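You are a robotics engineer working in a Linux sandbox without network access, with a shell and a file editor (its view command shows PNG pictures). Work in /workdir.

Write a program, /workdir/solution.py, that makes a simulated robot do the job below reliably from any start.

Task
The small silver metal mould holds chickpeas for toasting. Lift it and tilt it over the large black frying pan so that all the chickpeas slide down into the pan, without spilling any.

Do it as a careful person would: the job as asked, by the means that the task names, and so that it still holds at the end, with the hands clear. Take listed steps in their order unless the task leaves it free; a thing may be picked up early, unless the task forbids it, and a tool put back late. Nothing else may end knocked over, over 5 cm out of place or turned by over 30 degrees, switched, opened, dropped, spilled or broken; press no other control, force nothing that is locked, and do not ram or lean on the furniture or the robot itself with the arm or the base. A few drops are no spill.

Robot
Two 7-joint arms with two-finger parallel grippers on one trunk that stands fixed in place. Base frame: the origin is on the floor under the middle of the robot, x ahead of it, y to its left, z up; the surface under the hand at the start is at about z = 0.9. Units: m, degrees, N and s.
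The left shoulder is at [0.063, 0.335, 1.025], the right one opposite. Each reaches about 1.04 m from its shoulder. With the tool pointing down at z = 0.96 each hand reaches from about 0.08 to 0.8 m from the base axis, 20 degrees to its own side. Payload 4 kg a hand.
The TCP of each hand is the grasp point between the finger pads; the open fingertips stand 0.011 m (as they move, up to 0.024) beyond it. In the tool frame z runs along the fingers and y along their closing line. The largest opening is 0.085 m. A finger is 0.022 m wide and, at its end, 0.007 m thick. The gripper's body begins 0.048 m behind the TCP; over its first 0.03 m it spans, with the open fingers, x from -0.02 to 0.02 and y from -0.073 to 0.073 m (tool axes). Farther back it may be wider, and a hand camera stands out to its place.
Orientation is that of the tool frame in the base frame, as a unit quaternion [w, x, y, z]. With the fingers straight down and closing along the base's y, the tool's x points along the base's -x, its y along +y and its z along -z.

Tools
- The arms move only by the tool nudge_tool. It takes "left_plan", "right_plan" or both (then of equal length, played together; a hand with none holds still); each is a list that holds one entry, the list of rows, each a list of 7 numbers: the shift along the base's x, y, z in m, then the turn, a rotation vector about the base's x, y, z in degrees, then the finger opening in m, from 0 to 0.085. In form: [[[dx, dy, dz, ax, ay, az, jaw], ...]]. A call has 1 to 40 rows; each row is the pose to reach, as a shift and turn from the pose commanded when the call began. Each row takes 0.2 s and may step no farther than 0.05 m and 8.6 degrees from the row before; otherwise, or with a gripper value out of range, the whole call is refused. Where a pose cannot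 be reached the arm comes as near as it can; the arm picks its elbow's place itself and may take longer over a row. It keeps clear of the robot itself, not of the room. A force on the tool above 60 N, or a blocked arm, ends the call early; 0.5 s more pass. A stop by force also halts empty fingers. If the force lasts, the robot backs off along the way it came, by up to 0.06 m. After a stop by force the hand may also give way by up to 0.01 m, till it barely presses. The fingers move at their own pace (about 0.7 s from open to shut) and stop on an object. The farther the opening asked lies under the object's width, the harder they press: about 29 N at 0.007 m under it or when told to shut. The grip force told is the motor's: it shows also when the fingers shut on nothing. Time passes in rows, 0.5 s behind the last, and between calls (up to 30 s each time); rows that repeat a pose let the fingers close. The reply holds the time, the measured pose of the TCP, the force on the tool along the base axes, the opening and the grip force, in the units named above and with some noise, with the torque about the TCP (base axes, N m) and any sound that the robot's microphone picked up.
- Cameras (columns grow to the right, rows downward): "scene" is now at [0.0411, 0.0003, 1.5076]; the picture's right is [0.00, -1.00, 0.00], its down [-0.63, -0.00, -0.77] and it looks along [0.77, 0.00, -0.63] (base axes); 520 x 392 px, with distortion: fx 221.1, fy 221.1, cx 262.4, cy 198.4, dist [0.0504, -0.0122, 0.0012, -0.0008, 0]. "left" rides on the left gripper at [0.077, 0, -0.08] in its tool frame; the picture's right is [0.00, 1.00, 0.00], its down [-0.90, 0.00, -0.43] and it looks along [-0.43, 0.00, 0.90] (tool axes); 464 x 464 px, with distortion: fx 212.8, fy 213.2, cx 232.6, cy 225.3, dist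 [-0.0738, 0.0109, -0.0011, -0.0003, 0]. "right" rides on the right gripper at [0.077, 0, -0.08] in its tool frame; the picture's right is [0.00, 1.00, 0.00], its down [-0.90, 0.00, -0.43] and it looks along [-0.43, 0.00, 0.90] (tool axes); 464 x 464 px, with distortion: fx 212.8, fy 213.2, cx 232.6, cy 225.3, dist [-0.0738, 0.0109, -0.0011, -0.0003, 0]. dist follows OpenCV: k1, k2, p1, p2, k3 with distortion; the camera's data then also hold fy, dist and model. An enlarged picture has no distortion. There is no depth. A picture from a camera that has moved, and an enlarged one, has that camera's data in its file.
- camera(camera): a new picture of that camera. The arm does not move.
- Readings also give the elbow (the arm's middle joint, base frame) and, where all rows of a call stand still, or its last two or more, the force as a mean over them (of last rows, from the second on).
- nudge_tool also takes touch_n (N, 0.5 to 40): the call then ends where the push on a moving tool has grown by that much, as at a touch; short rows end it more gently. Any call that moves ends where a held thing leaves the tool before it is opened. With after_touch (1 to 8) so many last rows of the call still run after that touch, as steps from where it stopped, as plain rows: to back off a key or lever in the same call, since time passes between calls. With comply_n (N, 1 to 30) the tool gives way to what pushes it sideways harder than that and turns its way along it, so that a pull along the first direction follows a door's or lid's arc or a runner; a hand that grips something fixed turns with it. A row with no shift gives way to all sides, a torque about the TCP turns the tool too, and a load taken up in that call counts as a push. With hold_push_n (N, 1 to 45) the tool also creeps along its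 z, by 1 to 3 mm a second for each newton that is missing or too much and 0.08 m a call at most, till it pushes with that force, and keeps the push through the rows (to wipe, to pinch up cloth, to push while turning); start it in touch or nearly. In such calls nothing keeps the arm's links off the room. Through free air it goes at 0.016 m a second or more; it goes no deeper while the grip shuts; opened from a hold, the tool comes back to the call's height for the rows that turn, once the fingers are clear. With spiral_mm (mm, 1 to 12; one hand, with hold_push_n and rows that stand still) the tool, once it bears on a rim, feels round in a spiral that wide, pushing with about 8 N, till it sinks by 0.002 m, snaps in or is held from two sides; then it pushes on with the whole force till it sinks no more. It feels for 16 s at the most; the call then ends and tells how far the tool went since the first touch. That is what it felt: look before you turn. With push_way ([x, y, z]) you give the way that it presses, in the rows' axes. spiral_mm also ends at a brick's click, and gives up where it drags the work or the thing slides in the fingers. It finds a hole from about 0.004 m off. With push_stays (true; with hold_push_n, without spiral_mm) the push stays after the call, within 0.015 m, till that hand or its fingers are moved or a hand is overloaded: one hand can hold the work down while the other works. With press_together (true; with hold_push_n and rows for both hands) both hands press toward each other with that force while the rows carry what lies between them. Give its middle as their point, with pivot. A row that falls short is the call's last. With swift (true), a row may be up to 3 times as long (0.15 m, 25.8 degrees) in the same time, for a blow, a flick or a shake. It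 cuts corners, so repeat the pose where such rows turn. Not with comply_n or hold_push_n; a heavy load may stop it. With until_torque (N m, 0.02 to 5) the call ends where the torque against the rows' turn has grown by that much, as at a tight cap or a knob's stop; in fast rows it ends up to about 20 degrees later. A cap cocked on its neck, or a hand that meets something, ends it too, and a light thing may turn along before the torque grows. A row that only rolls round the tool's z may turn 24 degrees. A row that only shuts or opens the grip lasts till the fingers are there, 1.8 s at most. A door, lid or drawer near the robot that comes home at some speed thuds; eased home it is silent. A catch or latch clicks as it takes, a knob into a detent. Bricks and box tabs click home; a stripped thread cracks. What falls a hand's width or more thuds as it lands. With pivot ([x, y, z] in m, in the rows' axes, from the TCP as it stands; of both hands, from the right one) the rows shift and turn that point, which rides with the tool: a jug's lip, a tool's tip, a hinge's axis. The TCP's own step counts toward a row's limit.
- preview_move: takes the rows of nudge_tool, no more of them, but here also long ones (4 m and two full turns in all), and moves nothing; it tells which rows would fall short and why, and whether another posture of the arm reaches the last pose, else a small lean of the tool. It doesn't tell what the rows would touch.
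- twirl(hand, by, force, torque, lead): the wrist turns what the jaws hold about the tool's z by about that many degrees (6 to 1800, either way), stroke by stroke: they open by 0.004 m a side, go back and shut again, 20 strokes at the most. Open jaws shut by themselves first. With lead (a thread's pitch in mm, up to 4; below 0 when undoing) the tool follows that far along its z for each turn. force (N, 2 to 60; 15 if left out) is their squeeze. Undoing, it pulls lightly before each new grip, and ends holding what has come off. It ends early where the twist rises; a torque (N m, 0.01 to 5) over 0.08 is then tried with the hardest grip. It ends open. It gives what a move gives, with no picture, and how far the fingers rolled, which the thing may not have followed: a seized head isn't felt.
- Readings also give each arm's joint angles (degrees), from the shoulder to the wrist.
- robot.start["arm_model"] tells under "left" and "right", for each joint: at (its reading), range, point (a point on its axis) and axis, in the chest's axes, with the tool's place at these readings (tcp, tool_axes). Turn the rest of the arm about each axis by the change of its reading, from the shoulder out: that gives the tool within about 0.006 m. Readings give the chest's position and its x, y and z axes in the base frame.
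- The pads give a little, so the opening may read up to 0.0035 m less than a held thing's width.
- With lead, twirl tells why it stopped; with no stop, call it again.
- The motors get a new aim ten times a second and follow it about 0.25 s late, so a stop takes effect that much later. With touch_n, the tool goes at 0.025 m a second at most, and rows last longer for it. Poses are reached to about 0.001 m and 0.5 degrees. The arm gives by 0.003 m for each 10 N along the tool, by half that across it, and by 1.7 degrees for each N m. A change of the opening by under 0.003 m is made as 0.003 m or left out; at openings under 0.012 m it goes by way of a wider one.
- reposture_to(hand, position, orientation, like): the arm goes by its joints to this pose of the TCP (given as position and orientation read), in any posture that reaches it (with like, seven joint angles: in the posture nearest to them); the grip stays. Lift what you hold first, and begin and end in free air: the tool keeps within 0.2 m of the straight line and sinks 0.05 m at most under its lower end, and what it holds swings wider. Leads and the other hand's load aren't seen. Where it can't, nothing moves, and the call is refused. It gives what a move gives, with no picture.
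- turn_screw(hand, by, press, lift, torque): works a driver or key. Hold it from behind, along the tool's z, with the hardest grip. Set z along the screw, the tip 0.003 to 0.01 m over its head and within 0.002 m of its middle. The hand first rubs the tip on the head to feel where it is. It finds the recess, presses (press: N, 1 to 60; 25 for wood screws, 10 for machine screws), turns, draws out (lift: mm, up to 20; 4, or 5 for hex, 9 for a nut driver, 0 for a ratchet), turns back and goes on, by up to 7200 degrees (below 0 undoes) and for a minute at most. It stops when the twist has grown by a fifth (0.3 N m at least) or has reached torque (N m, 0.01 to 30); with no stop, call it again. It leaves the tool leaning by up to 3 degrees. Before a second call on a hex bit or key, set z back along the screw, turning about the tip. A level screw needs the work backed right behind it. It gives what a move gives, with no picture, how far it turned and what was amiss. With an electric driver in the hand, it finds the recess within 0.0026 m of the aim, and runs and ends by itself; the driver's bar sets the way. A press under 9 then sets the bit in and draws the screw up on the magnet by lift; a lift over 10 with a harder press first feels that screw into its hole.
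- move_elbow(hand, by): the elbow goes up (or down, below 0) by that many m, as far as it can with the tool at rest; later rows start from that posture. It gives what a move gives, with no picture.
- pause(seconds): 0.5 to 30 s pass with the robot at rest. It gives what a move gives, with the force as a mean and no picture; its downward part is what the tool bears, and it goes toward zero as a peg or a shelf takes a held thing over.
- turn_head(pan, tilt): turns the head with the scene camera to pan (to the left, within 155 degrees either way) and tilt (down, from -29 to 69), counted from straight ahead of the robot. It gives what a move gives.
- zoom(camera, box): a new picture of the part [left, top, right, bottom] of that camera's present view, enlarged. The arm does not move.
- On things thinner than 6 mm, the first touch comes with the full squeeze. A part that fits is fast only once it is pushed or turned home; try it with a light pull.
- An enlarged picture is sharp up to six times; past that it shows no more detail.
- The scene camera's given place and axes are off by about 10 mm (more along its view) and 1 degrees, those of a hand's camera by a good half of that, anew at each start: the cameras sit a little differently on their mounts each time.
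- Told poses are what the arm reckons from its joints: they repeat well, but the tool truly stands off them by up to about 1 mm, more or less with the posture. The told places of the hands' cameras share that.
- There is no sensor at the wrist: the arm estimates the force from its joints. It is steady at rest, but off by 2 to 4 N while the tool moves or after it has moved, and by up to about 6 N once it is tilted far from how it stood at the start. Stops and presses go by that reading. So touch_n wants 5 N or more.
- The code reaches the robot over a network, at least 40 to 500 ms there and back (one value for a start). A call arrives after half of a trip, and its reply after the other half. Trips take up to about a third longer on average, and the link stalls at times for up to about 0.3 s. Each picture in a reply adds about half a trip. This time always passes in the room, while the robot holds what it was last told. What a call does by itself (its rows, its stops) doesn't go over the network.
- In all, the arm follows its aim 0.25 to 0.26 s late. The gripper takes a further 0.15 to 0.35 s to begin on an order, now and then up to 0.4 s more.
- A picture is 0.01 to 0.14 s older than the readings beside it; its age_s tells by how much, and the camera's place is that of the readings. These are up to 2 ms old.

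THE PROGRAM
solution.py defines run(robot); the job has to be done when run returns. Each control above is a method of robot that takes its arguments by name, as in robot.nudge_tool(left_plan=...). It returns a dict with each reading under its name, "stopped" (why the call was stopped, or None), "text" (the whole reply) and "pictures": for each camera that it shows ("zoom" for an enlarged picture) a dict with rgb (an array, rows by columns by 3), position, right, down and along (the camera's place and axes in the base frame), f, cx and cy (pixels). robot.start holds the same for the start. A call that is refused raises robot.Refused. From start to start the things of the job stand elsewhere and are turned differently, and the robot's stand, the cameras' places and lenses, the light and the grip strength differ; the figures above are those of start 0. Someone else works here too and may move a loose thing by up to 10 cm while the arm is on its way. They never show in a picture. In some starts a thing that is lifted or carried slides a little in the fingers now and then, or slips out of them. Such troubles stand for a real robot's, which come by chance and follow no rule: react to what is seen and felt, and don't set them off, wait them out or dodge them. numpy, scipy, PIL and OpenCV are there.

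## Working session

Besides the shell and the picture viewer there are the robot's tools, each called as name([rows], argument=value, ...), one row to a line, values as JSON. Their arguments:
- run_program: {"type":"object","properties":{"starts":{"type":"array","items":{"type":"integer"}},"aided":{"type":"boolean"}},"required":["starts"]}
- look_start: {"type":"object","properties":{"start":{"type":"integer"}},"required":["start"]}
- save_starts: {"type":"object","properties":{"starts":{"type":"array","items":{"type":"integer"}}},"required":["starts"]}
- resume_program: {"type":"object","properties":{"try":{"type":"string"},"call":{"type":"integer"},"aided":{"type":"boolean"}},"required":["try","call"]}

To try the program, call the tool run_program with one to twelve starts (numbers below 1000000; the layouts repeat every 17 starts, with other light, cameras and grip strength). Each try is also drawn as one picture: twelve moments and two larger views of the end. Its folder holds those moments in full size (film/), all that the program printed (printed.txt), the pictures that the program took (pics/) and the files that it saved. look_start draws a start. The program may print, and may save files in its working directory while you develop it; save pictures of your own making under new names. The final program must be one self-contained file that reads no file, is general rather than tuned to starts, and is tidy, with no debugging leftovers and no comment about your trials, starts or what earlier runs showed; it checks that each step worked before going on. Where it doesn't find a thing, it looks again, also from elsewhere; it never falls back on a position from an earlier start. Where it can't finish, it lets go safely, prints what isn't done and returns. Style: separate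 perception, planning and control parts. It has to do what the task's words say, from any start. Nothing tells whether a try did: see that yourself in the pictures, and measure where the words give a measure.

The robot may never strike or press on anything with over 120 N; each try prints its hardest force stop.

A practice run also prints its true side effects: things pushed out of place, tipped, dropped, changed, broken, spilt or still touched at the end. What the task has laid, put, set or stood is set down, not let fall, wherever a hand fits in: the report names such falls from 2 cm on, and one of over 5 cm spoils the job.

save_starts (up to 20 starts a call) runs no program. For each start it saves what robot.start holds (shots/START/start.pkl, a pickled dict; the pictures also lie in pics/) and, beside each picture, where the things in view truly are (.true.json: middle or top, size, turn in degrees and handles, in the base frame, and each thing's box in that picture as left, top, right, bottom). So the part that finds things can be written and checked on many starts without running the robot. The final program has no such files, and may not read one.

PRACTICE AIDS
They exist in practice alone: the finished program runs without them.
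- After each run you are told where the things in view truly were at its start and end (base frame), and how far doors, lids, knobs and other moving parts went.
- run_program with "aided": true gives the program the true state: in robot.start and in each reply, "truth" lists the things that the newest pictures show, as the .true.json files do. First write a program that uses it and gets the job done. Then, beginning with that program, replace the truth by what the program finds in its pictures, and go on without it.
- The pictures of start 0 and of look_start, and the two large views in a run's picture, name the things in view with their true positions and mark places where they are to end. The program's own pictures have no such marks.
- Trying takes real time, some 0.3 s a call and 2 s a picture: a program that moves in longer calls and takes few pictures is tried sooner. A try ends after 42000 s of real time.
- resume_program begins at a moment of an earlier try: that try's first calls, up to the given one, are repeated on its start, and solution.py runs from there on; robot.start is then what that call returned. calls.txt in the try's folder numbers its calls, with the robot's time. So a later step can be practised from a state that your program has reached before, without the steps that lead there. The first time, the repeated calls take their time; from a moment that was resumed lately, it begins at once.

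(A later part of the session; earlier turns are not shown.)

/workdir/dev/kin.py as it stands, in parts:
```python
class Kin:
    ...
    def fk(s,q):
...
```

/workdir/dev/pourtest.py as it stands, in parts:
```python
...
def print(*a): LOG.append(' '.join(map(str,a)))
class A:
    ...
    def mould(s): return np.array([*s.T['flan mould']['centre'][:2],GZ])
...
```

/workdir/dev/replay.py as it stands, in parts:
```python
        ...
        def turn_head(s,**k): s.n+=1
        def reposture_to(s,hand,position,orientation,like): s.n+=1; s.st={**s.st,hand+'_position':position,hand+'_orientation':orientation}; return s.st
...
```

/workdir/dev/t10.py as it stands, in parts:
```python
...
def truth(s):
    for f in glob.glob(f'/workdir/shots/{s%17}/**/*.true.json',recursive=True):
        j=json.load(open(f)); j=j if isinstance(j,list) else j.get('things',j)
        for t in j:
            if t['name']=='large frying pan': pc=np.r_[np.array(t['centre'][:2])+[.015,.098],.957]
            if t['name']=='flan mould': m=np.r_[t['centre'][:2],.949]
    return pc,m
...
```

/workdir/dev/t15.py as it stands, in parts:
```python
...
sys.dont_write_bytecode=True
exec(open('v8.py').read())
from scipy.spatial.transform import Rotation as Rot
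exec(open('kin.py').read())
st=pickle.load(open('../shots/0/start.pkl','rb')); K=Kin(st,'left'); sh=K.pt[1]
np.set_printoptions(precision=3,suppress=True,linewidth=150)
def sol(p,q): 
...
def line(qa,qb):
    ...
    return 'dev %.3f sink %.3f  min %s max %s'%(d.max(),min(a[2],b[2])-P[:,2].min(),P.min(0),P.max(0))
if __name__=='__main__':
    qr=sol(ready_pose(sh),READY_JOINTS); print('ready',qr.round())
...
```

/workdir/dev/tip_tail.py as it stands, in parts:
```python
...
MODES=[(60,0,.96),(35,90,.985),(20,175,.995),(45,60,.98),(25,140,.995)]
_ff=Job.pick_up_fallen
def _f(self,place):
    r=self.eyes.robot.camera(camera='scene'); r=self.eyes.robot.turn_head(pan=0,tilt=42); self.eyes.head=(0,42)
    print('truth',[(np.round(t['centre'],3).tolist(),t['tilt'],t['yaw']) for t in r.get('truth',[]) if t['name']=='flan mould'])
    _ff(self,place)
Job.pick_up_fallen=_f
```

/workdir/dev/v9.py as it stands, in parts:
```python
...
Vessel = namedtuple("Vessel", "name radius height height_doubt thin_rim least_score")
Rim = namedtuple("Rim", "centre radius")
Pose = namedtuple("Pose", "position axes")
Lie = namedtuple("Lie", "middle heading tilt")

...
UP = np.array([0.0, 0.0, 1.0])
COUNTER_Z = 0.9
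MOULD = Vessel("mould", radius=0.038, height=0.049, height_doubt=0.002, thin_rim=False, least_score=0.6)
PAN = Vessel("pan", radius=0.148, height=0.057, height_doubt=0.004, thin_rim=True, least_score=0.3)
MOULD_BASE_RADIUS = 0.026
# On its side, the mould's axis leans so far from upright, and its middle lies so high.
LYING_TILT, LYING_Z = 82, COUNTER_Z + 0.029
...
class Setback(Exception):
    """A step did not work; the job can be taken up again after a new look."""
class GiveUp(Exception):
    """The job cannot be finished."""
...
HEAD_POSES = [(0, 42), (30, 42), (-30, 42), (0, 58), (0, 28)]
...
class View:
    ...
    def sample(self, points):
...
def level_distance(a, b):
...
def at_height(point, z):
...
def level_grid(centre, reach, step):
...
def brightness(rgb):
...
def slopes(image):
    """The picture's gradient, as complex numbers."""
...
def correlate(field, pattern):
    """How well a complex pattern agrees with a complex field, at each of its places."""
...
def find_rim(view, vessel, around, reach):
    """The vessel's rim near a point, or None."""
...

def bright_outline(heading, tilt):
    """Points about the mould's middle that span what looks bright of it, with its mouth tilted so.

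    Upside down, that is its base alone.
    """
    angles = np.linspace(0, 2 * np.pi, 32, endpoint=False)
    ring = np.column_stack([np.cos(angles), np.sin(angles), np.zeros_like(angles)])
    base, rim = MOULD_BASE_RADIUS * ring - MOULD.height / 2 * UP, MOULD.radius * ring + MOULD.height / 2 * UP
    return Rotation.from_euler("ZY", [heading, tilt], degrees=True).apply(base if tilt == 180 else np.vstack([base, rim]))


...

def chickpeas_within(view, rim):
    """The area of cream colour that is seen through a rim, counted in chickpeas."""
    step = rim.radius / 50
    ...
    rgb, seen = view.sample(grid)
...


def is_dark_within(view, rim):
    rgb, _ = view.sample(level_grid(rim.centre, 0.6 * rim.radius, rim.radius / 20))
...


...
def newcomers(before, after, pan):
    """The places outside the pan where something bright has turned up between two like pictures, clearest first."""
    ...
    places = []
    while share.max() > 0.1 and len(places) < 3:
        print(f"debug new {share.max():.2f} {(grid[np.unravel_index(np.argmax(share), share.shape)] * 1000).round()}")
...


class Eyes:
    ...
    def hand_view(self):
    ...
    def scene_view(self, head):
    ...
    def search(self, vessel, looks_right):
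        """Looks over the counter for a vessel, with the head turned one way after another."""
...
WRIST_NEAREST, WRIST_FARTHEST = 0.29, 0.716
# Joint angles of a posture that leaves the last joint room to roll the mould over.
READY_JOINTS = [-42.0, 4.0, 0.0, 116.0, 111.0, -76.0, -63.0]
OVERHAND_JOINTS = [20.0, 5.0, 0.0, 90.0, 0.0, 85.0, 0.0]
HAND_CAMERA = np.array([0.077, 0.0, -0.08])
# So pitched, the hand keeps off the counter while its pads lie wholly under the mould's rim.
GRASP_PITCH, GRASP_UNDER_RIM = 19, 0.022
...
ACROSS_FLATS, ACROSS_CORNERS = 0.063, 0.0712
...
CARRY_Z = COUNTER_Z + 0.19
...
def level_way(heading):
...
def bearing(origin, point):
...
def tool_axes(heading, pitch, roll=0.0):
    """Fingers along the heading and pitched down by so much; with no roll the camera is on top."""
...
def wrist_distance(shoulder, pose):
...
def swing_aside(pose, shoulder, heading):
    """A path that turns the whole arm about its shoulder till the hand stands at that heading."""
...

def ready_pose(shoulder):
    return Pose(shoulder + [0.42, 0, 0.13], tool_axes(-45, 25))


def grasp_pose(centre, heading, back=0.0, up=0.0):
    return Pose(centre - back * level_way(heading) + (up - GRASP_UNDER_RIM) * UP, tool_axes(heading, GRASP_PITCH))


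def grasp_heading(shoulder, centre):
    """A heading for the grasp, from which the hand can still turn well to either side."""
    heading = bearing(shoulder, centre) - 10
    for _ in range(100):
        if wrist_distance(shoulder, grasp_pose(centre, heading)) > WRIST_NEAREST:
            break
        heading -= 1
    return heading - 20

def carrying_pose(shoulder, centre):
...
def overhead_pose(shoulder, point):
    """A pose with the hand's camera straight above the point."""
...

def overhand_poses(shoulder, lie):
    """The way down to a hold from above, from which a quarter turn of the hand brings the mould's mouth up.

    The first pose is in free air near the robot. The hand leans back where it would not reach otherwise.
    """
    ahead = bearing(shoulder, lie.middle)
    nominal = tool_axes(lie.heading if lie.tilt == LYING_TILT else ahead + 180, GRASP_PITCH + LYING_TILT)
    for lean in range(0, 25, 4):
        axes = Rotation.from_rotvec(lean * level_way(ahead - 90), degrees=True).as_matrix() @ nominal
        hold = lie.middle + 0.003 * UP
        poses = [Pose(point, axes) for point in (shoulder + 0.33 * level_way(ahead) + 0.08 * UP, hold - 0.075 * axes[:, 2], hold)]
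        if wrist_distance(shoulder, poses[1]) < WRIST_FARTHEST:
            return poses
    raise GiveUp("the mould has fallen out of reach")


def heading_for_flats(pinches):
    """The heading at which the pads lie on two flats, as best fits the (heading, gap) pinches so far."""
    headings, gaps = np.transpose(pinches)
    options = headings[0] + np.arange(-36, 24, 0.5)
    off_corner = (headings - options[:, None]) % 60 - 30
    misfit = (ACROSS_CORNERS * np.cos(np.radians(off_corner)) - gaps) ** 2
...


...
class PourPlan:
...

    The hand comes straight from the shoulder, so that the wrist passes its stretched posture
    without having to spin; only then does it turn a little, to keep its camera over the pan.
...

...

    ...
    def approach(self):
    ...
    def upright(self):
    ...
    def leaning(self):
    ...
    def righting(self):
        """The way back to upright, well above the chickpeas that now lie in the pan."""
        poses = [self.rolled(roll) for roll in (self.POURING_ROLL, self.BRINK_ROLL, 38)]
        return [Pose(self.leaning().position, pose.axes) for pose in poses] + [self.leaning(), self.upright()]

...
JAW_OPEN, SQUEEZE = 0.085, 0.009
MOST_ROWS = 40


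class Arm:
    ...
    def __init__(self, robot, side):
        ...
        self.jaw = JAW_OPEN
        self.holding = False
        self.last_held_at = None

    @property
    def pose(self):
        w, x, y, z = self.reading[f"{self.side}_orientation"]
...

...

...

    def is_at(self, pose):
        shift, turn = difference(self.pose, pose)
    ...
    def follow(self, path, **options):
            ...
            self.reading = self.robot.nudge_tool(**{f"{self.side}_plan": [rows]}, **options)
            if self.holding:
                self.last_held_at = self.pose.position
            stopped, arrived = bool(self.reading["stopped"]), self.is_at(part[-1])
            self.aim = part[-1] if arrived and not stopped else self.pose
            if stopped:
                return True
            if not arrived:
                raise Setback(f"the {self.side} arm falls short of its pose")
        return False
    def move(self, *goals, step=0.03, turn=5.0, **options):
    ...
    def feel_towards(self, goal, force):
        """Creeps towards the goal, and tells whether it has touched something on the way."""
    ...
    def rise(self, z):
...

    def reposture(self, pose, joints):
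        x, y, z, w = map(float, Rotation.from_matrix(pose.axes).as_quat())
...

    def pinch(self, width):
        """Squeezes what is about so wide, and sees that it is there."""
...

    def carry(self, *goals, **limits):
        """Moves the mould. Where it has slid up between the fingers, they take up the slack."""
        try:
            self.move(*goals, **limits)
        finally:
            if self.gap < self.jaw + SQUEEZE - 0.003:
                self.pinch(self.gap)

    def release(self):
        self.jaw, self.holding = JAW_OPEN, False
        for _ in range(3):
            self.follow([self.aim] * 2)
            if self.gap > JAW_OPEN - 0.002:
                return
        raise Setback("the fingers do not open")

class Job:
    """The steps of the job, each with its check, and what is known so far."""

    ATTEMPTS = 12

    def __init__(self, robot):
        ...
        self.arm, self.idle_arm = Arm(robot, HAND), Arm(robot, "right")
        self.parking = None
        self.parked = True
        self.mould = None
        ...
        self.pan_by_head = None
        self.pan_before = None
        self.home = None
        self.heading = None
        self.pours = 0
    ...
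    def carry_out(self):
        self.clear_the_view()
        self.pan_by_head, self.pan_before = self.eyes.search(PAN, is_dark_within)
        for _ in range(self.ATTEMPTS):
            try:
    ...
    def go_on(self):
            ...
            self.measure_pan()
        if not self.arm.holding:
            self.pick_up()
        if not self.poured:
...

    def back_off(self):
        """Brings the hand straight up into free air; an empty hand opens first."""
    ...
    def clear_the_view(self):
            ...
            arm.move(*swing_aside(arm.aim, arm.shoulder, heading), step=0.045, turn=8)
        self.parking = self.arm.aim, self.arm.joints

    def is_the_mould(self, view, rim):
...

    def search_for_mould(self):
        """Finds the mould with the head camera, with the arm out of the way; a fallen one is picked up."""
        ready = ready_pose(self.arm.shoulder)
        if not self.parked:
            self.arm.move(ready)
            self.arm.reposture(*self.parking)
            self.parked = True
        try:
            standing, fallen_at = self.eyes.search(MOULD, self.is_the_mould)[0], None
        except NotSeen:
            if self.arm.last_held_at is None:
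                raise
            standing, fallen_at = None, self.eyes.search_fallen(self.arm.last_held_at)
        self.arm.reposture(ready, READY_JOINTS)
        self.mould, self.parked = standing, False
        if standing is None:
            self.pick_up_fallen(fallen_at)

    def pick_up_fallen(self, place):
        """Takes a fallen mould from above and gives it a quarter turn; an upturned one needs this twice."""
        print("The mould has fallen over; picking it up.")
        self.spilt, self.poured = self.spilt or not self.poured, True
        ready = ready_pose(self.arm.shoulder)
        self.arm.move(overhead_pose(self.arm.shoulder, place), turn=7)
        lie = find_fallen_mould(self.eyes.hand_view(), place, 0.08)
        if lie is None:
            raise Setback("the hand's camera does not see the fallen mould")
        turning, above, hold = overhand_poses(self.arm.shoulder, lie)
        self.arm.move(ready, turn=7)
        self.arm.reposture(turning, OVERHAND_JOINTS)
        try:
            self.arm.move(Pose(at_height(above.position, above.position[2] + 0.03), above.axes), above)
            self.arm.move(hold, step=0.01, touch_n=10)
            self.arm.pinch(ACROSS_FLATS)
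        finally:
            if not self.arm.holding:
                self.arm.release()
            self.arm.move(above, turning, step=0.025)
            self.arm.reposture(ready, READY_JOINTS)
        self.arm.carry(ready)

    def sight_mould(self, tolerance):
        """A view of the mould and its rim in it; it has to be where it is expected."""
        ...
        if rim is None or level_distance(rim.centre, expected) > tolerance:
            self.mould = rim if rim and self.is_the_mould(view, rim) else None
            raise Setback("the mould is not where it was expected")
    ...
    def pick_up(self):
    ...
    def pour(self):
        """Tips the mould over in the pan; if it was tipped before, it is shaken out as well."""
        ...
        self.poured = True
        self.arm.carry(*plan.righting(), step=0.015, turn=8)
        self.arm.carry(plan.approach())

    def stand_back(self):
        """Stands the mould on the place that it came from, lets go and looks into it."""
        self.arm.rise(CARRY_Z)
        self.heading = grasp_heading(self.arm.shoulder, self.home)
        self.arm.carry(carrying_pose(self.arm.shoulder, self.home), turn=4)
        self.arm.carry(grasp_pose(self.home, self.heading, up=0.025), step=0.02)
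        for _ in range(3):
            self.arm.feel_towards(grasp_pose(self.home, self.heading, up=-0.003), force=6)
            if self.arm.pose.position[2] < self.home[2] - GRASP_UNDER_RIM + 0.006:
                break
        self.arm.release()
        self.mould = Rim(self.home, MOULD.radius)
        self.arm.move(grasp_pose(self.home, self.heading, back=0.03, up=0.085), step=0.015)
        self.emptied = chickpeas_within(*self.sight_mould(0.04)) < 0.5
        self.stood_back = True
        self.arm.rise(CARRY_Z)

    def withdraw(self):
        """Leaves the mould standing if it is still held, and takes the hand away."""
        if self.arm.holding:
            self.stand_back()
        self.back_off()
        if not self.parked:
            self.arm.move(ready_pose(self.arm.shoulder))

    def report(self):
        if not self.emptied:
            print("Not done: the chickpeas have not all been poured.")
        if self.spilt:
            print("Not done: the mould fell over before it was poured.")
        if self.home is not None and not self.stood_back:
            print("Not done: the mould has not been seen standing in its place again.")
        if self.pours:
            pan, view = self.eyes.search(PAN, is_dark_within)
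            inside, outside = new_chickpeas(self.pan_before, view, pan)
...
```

```bash
cd /workdir/dev && python - <<'E'
s=open('v9.py').read()
def sub(old,new):
    global s
    assert s.count(old)==1,(s.count(old),old[:60]); s=s.replace(old,new)
def cut(a,b,new):
    global s
    assert s.count(a)==1,(s.count(a),a)
    i=s.index(a); j=s.index(b,i); s=s[:i]+new+s[j:]
sub('Lie = namedtuple("Lie", "middle heading tilt")','Lie = namedtuple("Lie", "middle heading")')
sub('MOULD_BASE_RADIUS = 0.026\n','')
sub('PAN = Vessel(','UPTURNED_MOULD = MOULD._replace(radius=0.026, least_score=0.75)\nPAN = Vessel(')
cut('def bright_outline','def chickpeas_within','''def lying_outline(heading):
    """Points of rim and base about the middle of the mould, as it lies with its mouth towards the heading."""
    angles = np.linspace(0, 2 * np.pi, 32, endpoint=False)
    ring = np.column_stack([np.cos(angles), np.sin(angles), np.zeros_like(angles)])
    half = MOULD.height / 2 * UP
    turn = Rotation.from_euler("ZY", [heading, LYING_TILT], degrees=True)
    return turn.apply(np.vstack([MOULD.radius * ring + half, UPTURNED_MOULD.radius * ring - half]))


def find_lying_mould(view, around, reach):
    """How the mould lies on its side near a point, or None.

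    It is known by the share of its outline along which bright metal meets the darker counter.
    """
    around, step, half, bright_share = at_height(around, LYING_Z), 0.0015, 40, 0.92
    grid = level_grid(around, reach + half * step, step)
    rgb, seen = view.sample(grid)
    slope = slopes(brightness(rgb)) * seen
    edges = slope / np.sqrt(np.abs(slope) ** 2 + 0.04 ** 2)
    matches = []
    for heading in range(0, 360, 4):
        rays = around + bright_share * lying_outline(heading) - view.position
        shadow = view.position + rays * (LYING_Z - view.position[2]) / rays[:, 2:] - around
        shape = np.zeros((2 * half + 1,) * 2, np.float32)
        cv2.fillConvexPoly(shape, cv2.convexHull(np.int32(np.round(shadow[:, 1::-1] / step)) + half), 1)
        outline = slopes(shape)
        score = correlate(edges, outline / np.abs(outline).sum()) * (level_distance(grid, around) < reach)
        best = np.unravel_index(np.argmax(score), score.shape)
        matches.append((score[best], Lie(grid[best], heading)))
    score, lie = max(matches, key=lambda match: match[0])
    print(f"debug fallen {score:.2f} {(lie.middle * 1000).round()} {lie.heading}")
    return lie if score > 0.6 else None


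def find_fallen_mould(view, around, reach):
    """How the mould lies near a point, or None; upside down, it has no heading."""
    base = find_rim(view, UPTURNED_MOULD, at_height(around, COUNTER_Z + MOULD.height), reach)
    return Lie(at_height(base.centre, LYING_Z), None) if base else find_lying_mould(view, around, reach)


''')
sub('while share.max() > 0.1 and len(places) < 3:','while share.max() > 0.25 and len(places) < 2:')
# planning
cut('# Joint angles of a posture that leaves','HAND_CAMERA =','')
cut('def ready_pose','def grasp_pose','''def ready_pose(shoulder):
    return Pose(shoulder + [0.42, 0, 0.13], tool_axes(-45, 25))


def postures(shoulder):
    """Poses near the robot, each with its joint angles.

    Ready leaves the last joint room to roll the mould over; overhand lets the hand spin as it points
    down; stretched, with a straight wrist, lies between the two.
    """
    return {"ready": (ready_pose(shoulder), [-42, 4, 0, 116, 111, -76, -63]),
            "overhand": (Pose(shoulder + [0.42, 0, 0.13], tool_axes(0, 70)), [0, 0, 0, 90, 0, 70, 0]),
            "stretched": (Pose(shoulder + [0.45, 0, 0.15], tool_axes(0, 22)), [0, -19, 0, 130, 0, 0, 0])}


''')
cut('def overhand_poses','def heading_for_flats','''def overhand_poses(shoulder, lie):
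    """The way down to a hold from above, from which a quarter turn of the hand brings the mould's mouth up.

    The hand spins in free air, in two steps that keep its last joint off its stop. It leans back
    where it would not reach otherwise.
    """
    ahead = bearing(shoulder, lie.middle)
    spin = 0 if lie.heading is None else (lie.heading - ahead + 180) % 360 - 180
    aloft = at_height(lie.middle - 0.1 * level_way(ahead), CARRY_Z)
    spinning = [Pose(aloft, tool_axes(ahead - 30, 65)), Pose(aloft, tool_axes(ahead + (spin - 30) / 2, 80))]
    hold = lie.middle + 0.003 * UP
    for lean in range(0, 25, 4):
        axes = (Rotation.from_rotvec(lean * level_way(ahead - 90), degrees=True).as_matrix()
                @ tool_axes(ahead + spin, GRASP_PITCH + LYING_TILT))
        above = Pose(hold - 0.1 * axes[:, 2], axes)
        if wrist_distance(shoulder, above) < WRIST_FARTHEST:
            return [*spinning, above], Pose(hold, axes)
    raise GiveUp("the mould has fallen out of reach")


''')
sub('''        return [Pose(self.leaning().position, pose.axes) for pose in poses] + [self.leaning(), self.upright()]''',
'''        return [Pose(self.leaning().position, pose.axes) for pose in poses] + [self.leaning(), self.upright()]''')
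# control
sub('''        self.holding = False
        self.last_held_at = None
''','''        self.holding = False
''')
sub('''            if self.holding:
                self.last_held_at = self.pose.position
''','')
sub('''            self.aim = part[-1] if arrived and not stopped else self.pose
''','''            self.aim = part[-1] if arrived and not stopped else self.pose
            if stopped and "left the tool" in self.reading["stopped"]:
                self.holding = False
                raise Setback("the mould has slipped out of the fingers")
''')
cut('    def reposture(self','    def pinch(self','''    def reposture(self, name):
        pose, joints = postures(self.shoulder)[name]
        x, y, z, w = map(float, Rotation.from_matrix(pose.axes).as_quat())
        self.reading = self.robot.reposture_to(hand=self.side, position=pose.position.tolist(),
                                               orientation=[w, x, y, z], like=joints)
        self.aim = self.pose
        if not self.is_at(pose):
            raise Setback(f"the {self.side} arm did not take up its posture")

    def take_posture(self, name):
        try:
            self.reposture(name)
        except self.robot.Refused:
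            print("debug via stretched")
            self.reposture("stretched")
            self.reposture(name)

''')
cut('    def carry(self','    def release','''    def carry(self, *goals, **limits):
        """Moves the mould. Where it has slid up between the fingers, they take up the slack."""
        self.move(*goals, **limits)
        if self.gap < self.jaw + SQUEEZE - 0.003:
            self.pinch(self.gap)

''')
cut('    @property\n    def joints','    def is_at','')
sub('MOST_ROWS = 40\n','MOST_ROWS = 40\nBRISK = {"step": 0.08, "turn": 20, "swift": True}\n')
sub('''        self.parking = None
''','')
sub('self.pan_before = None\n','self.pan_before = None\n        self.counter_before = None\n')
sub('''        self.pan_by_head, self.pan_before = self.eyes.search(PAN, is_dark_within)
''','''        self.counter_before = self.eyes.scene_view(HEAD_POSES[0])
        self.pan_by_head, self.pan_before = self.eyes.search(PAN, is_dark_within)
''')
cut('        if not self.arm.holding:\n            self.pick_up()','    def back_off','''        if not self.arm.holding and not (self.poured and level_distance(self.mould.centre, self.home) < NEAR_HOME):
            self.pick_up()
        if not self.poured:
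            self.pour()
        if self.arm.holding:
            self.stand_back()
        self.look_into_mould()

''')
sub('    ATTEMPTS = 12\n','    ATTEMPTS = 10\n')
sub('BRISK = ','NEAR_HOME = 0.04\nBRISK = ')
cut('        self.parking = self.arm.aim','    def sight_mould','''
    def search_for_mould(self):
        """Looks for the mould with the head camera, with the arm out of the way."""
        if not self.parked:
            ready = ready_pose(self.arm.shoulder)
            self.arm.move(Pose(ready.position, self.arm.aim.axes), step=0.04)
            self.arm.take_posture("ready")
            self.arm.move(*swing_aside(ready, self.arm.shoulder, 45), step=0.045, turn=8)
            self.parked = True
        if self.home is None:
            self.mould, _ = self.eyes.search(MOULD, holds_chickpeas)
            places = []
        else:
            places = [*newcomers(self.counter_before, self.eyes.scene_view(HEAD_POSES[0]), self.pan), self.home]
        self.arm.take_posture("ready")
        self.parked = False
        if places:
            self.search_from_above(places)

    def search_from_above(self, places):
        """Looks down on the places where a mould that has slipped out may be; a fallen one is picked up."""
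        for place in places:
            pose = overhead_pose(self.arm.shoulder, place)
            if wrist_distance(self.arm.shoulder, pose) > WRIST_FARTHEST:
                continue
            self.arm.move(pose, turn=7)
            view = self.eyes.hand_view()
            self.mould = find_rim(view, MOULD, at_height(place, self.home[2]), 0.07)
            if self.mould:
                return
            lie = find_fallen_mould(view, place, 0.07)
            if lie:
                self.pick_up_fallen(lie)
                return
        raise GiveUp("the mould is not to be seen within reach")

    def pick_up_fallen(self, lie):
        """Takes a fallen mould from above and gives it a quarter turn; an upturned one needs this twice."""
        print("The mould has fallen over; picking it up.")
        self.spilt, self.poured = self.spilt or not self.poured, True
        way, hold = overhand_poses(self.arm.shoulder, lie)
        self.arm.move(ready_pose(self.arm.shoulder), turn=7)
        self.arm.take_posture("overhand")
        self.arm.move(*way, turn=8)
        self.arm.move(hold, step=0.01, touch_n=10)
        self.arm.pinch(ACROSS_FLATS)
        self.arm.move(way[-1], step=0.03)
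        self.arm.move(*way[-2::-1], **BRISK)

''')
sub("self.mould = rim if rim and self.is_the_mould(view, rim) else None","self.mould = rim if rim and holds_chickpeas(view, rim) else None")
sub('def is_dark_within','''def holds_chickpeas(view, rim):
    return chickpeas_within(view, rim) > 1


def is_dark_within''')
sub('''        self.arm.carry(*plan.righting(), step=0.015, turn=8)
        self.arm.carry(plan.approach())
''','''        self.arm.move(*plan.righting(), plan.approach(), **BRISK)
''')
cut('    def stand_back','    def report','''    def stand_back(self):
        """Stands the mould on the place that it came from, and lets go."""
        self.arm.rise(CARRY_Z)
        self.heading = grasp_heading(self.arm.shoulder, self.home)
        above = carrying_pose(self.arm.shoulder, self.home)
        self.arm.move(above, above, *(grasp_pose(self.home, self.heading, up=up) for up in (0.11, 0.06, 0.03, 0.014)), **BRISK)
        self.arm.feel_towards(grasp_pose(self.home, self.heading, up=-0.003), force=6)
        self.arm.release()
        self.mould = Rim(self.home, MOULD.radius)
        self.arm.move(self.looking_pose(), step=0.015)

    def looking_pose(self):
        return grasp_pose(self.mould.centre, grasp_heading(self.arm.shoulder, self.mould.centre), back=0.03, up=0.085)

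    def look_into_mould(self):
        """Sees that the mould stands in its place, and that it is empty."""
        self.arm.move(self.looking_pose(), turn=7)
        self.emptied = chickpeas_within(*self.sight_mould(NEAR_HOME)) < 0.5
        self.stood_back = True
        if not self.emptied:
            self.poured = False
            raise Setback("some chickpeas are still in the mould")

    def withdraw(self):
        """Leaves the mould standing if it is still held, and takes the hand away."""
        try:
            if self.arm.holding:
                self.stand_back()
        finally:
            self.back_off()
        if not self.parked:
            self.arm.move(Pose(ready_pose(self.arm.shoulder).position, self.arm.aim.axes), step=0.04)

''')
sub('print("Not done: the chickpeas have not all been poured.")','print("Not done: the mould has not been seen empty.")')
open('v9.py','w').write(s)
E
sed -i "s/exec(open('v8.py').read())/exec(open('v9.py').read())/" t15.py && python - <<'E'
exec(open('/workdir/dev/t15.py').read().split("if __name__")[0].replace("'v9.py'","'/workdir/dev/v9.py'").replace("'kin.py'","'/workdir/dev/kin.py'").replace("../shots","/workdir/shots"))
P=postures(sh); Q={n:sol(p,np.array(q,float)) for n,(p,q) in P.items()}
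for n in Q: print(n,Q[n].round())
for q in ([0,-19,0,130,0,0,0],[0,-15,0,127,0,0,0],[0,-22,0,135,0,0,0]):
    x,R,J,_=K.fk(np.array(q,float)); print(q,(x-sh).round(3),np.degrees(np.arcsin(-R[2,2])).round(1),J[3].round(2))
S=np.array(P['stretched'][1],float)
for n,q in [('ready',Q['ready']),('over',Q['overhand']),('park',np.array([-46,3,0,73,0,103,149.])),('park2',np.array([-46,3,0,73,0,103,-131.])),('twin',np.array([-42,4,0,116,-69,76,117.]))]: print(n,line(q,S))
E
```

```text
ready [-42.   4.   0. 116. 111. -76. -63.]
overhand [-1.  0.  0. 90. -0. 70.  1.]
stretched [  2. -16.   3. 132.   4.  -4.  -3.]
[0, -19, 0, 130, 0, 0, 0] [ 0.443 -0.006  0.174] 21.0 [-0.08  0.34  1.42]
[0, -15, 0, 127, 0, 0, 0] [ 0.467 -0.006  0.173] 22.0 [-0.05  0.34  1.43]
[0, -22, 0, 135, 0, 0, 0] [ 0.414 -0.006  0.146] 23.0 [-0.1   0.34  1.41]
ready dev 0.129 sink 0.000  min [0.483 0.329 1.155] max [0.58  0.375 1.299]
over dev 0.028 sink 0.002  min [0.483 0.329 1.153] max [0.52  0.335 1.199]
park dev 0.086 sink 0.030  min [0.292 0.329 1.169] max [0.511 0.568 1.211]
park2 dev 0.086 sink 0.030  min [0.292 0.329 1.169] max [0.511 0.568 1.211]
twin dev 0.106 sink 0.099  min [0.452 0.325 1.058] max [0.506 0.378 1.199]
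```

```bash
cd /workdir/dev && python - <<'E'
s=open('v9.py').read()
def sub(old,new):
    global s
    assert s.count(old)==1,(s.count(old),old[:60]); s=s.replace(old,new)
sub('Pose(shoulder + [0.45, 0, 0.15], tool_axes(0, 22))','Pose(shoulder + [0.443, 0, 0.174], tool_axes(0, 21))')
sub('''        try:
            self.reposture(name)
        except self.robot.Refused:
            print("debug via stretched")
            self.reposture("stretched")
            self.reposture(name)
''','''        """Goes there directly, or else in short steps through the stretched posture."""
        try:
            self.reposture(name)
        except self.robot.Refused:
            print("debug via stretched")
            wrist_bend = self.reading[f"{self.side}_joint angles"][5]
            for step in ("overhand" if wrist_bend > 0 else "ready", "stretched", name):
                self.reposture(step)
''')
sub('''        self.arm.feel_towards(grasp_pose(self.home, self.heading, up=-0.003), force=6)
''','''        for _ in range(3):
            self.arm.feel_towards(grasp_pose(self.home, self.heading, up=-0.003), force=6)
            if self.arm.pose.position[2] < self.home[2] - GRASP_UNDER_RIM + 0.006:
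                break
''')
open('v9.py','w').write(s)
t=open('tip_tail.py').read()
t=t[:t.index('_ff=Job')]+'''_ff=Job.pick_up_fallen
def _f(self,lie):
    r=self.eyes.robot.turn_head(pan=0,tilt=42); self.eyes.head=(0,42)
    print('lie',(lie.middle*1000).round(),lie.heading,'truth',[(np.round(t['centre'],3).tolist(),t['tilt']) for t in r.get('truth',[]) if t['name']=='flan mould'])
    _ff(self,lie)
Job.pick_up_fallen=_f
'''
open('tip_tail.py','w').write(t)
E
python -m pyflakes v9.py 2>/dev/null; cd .. && cat dev/v9.py dev/log_tail.py dev/tip_tail.py > solution.py && python -c "import ast;ast.parse(open('solution.py').read())"
```

```text
(no output)
```

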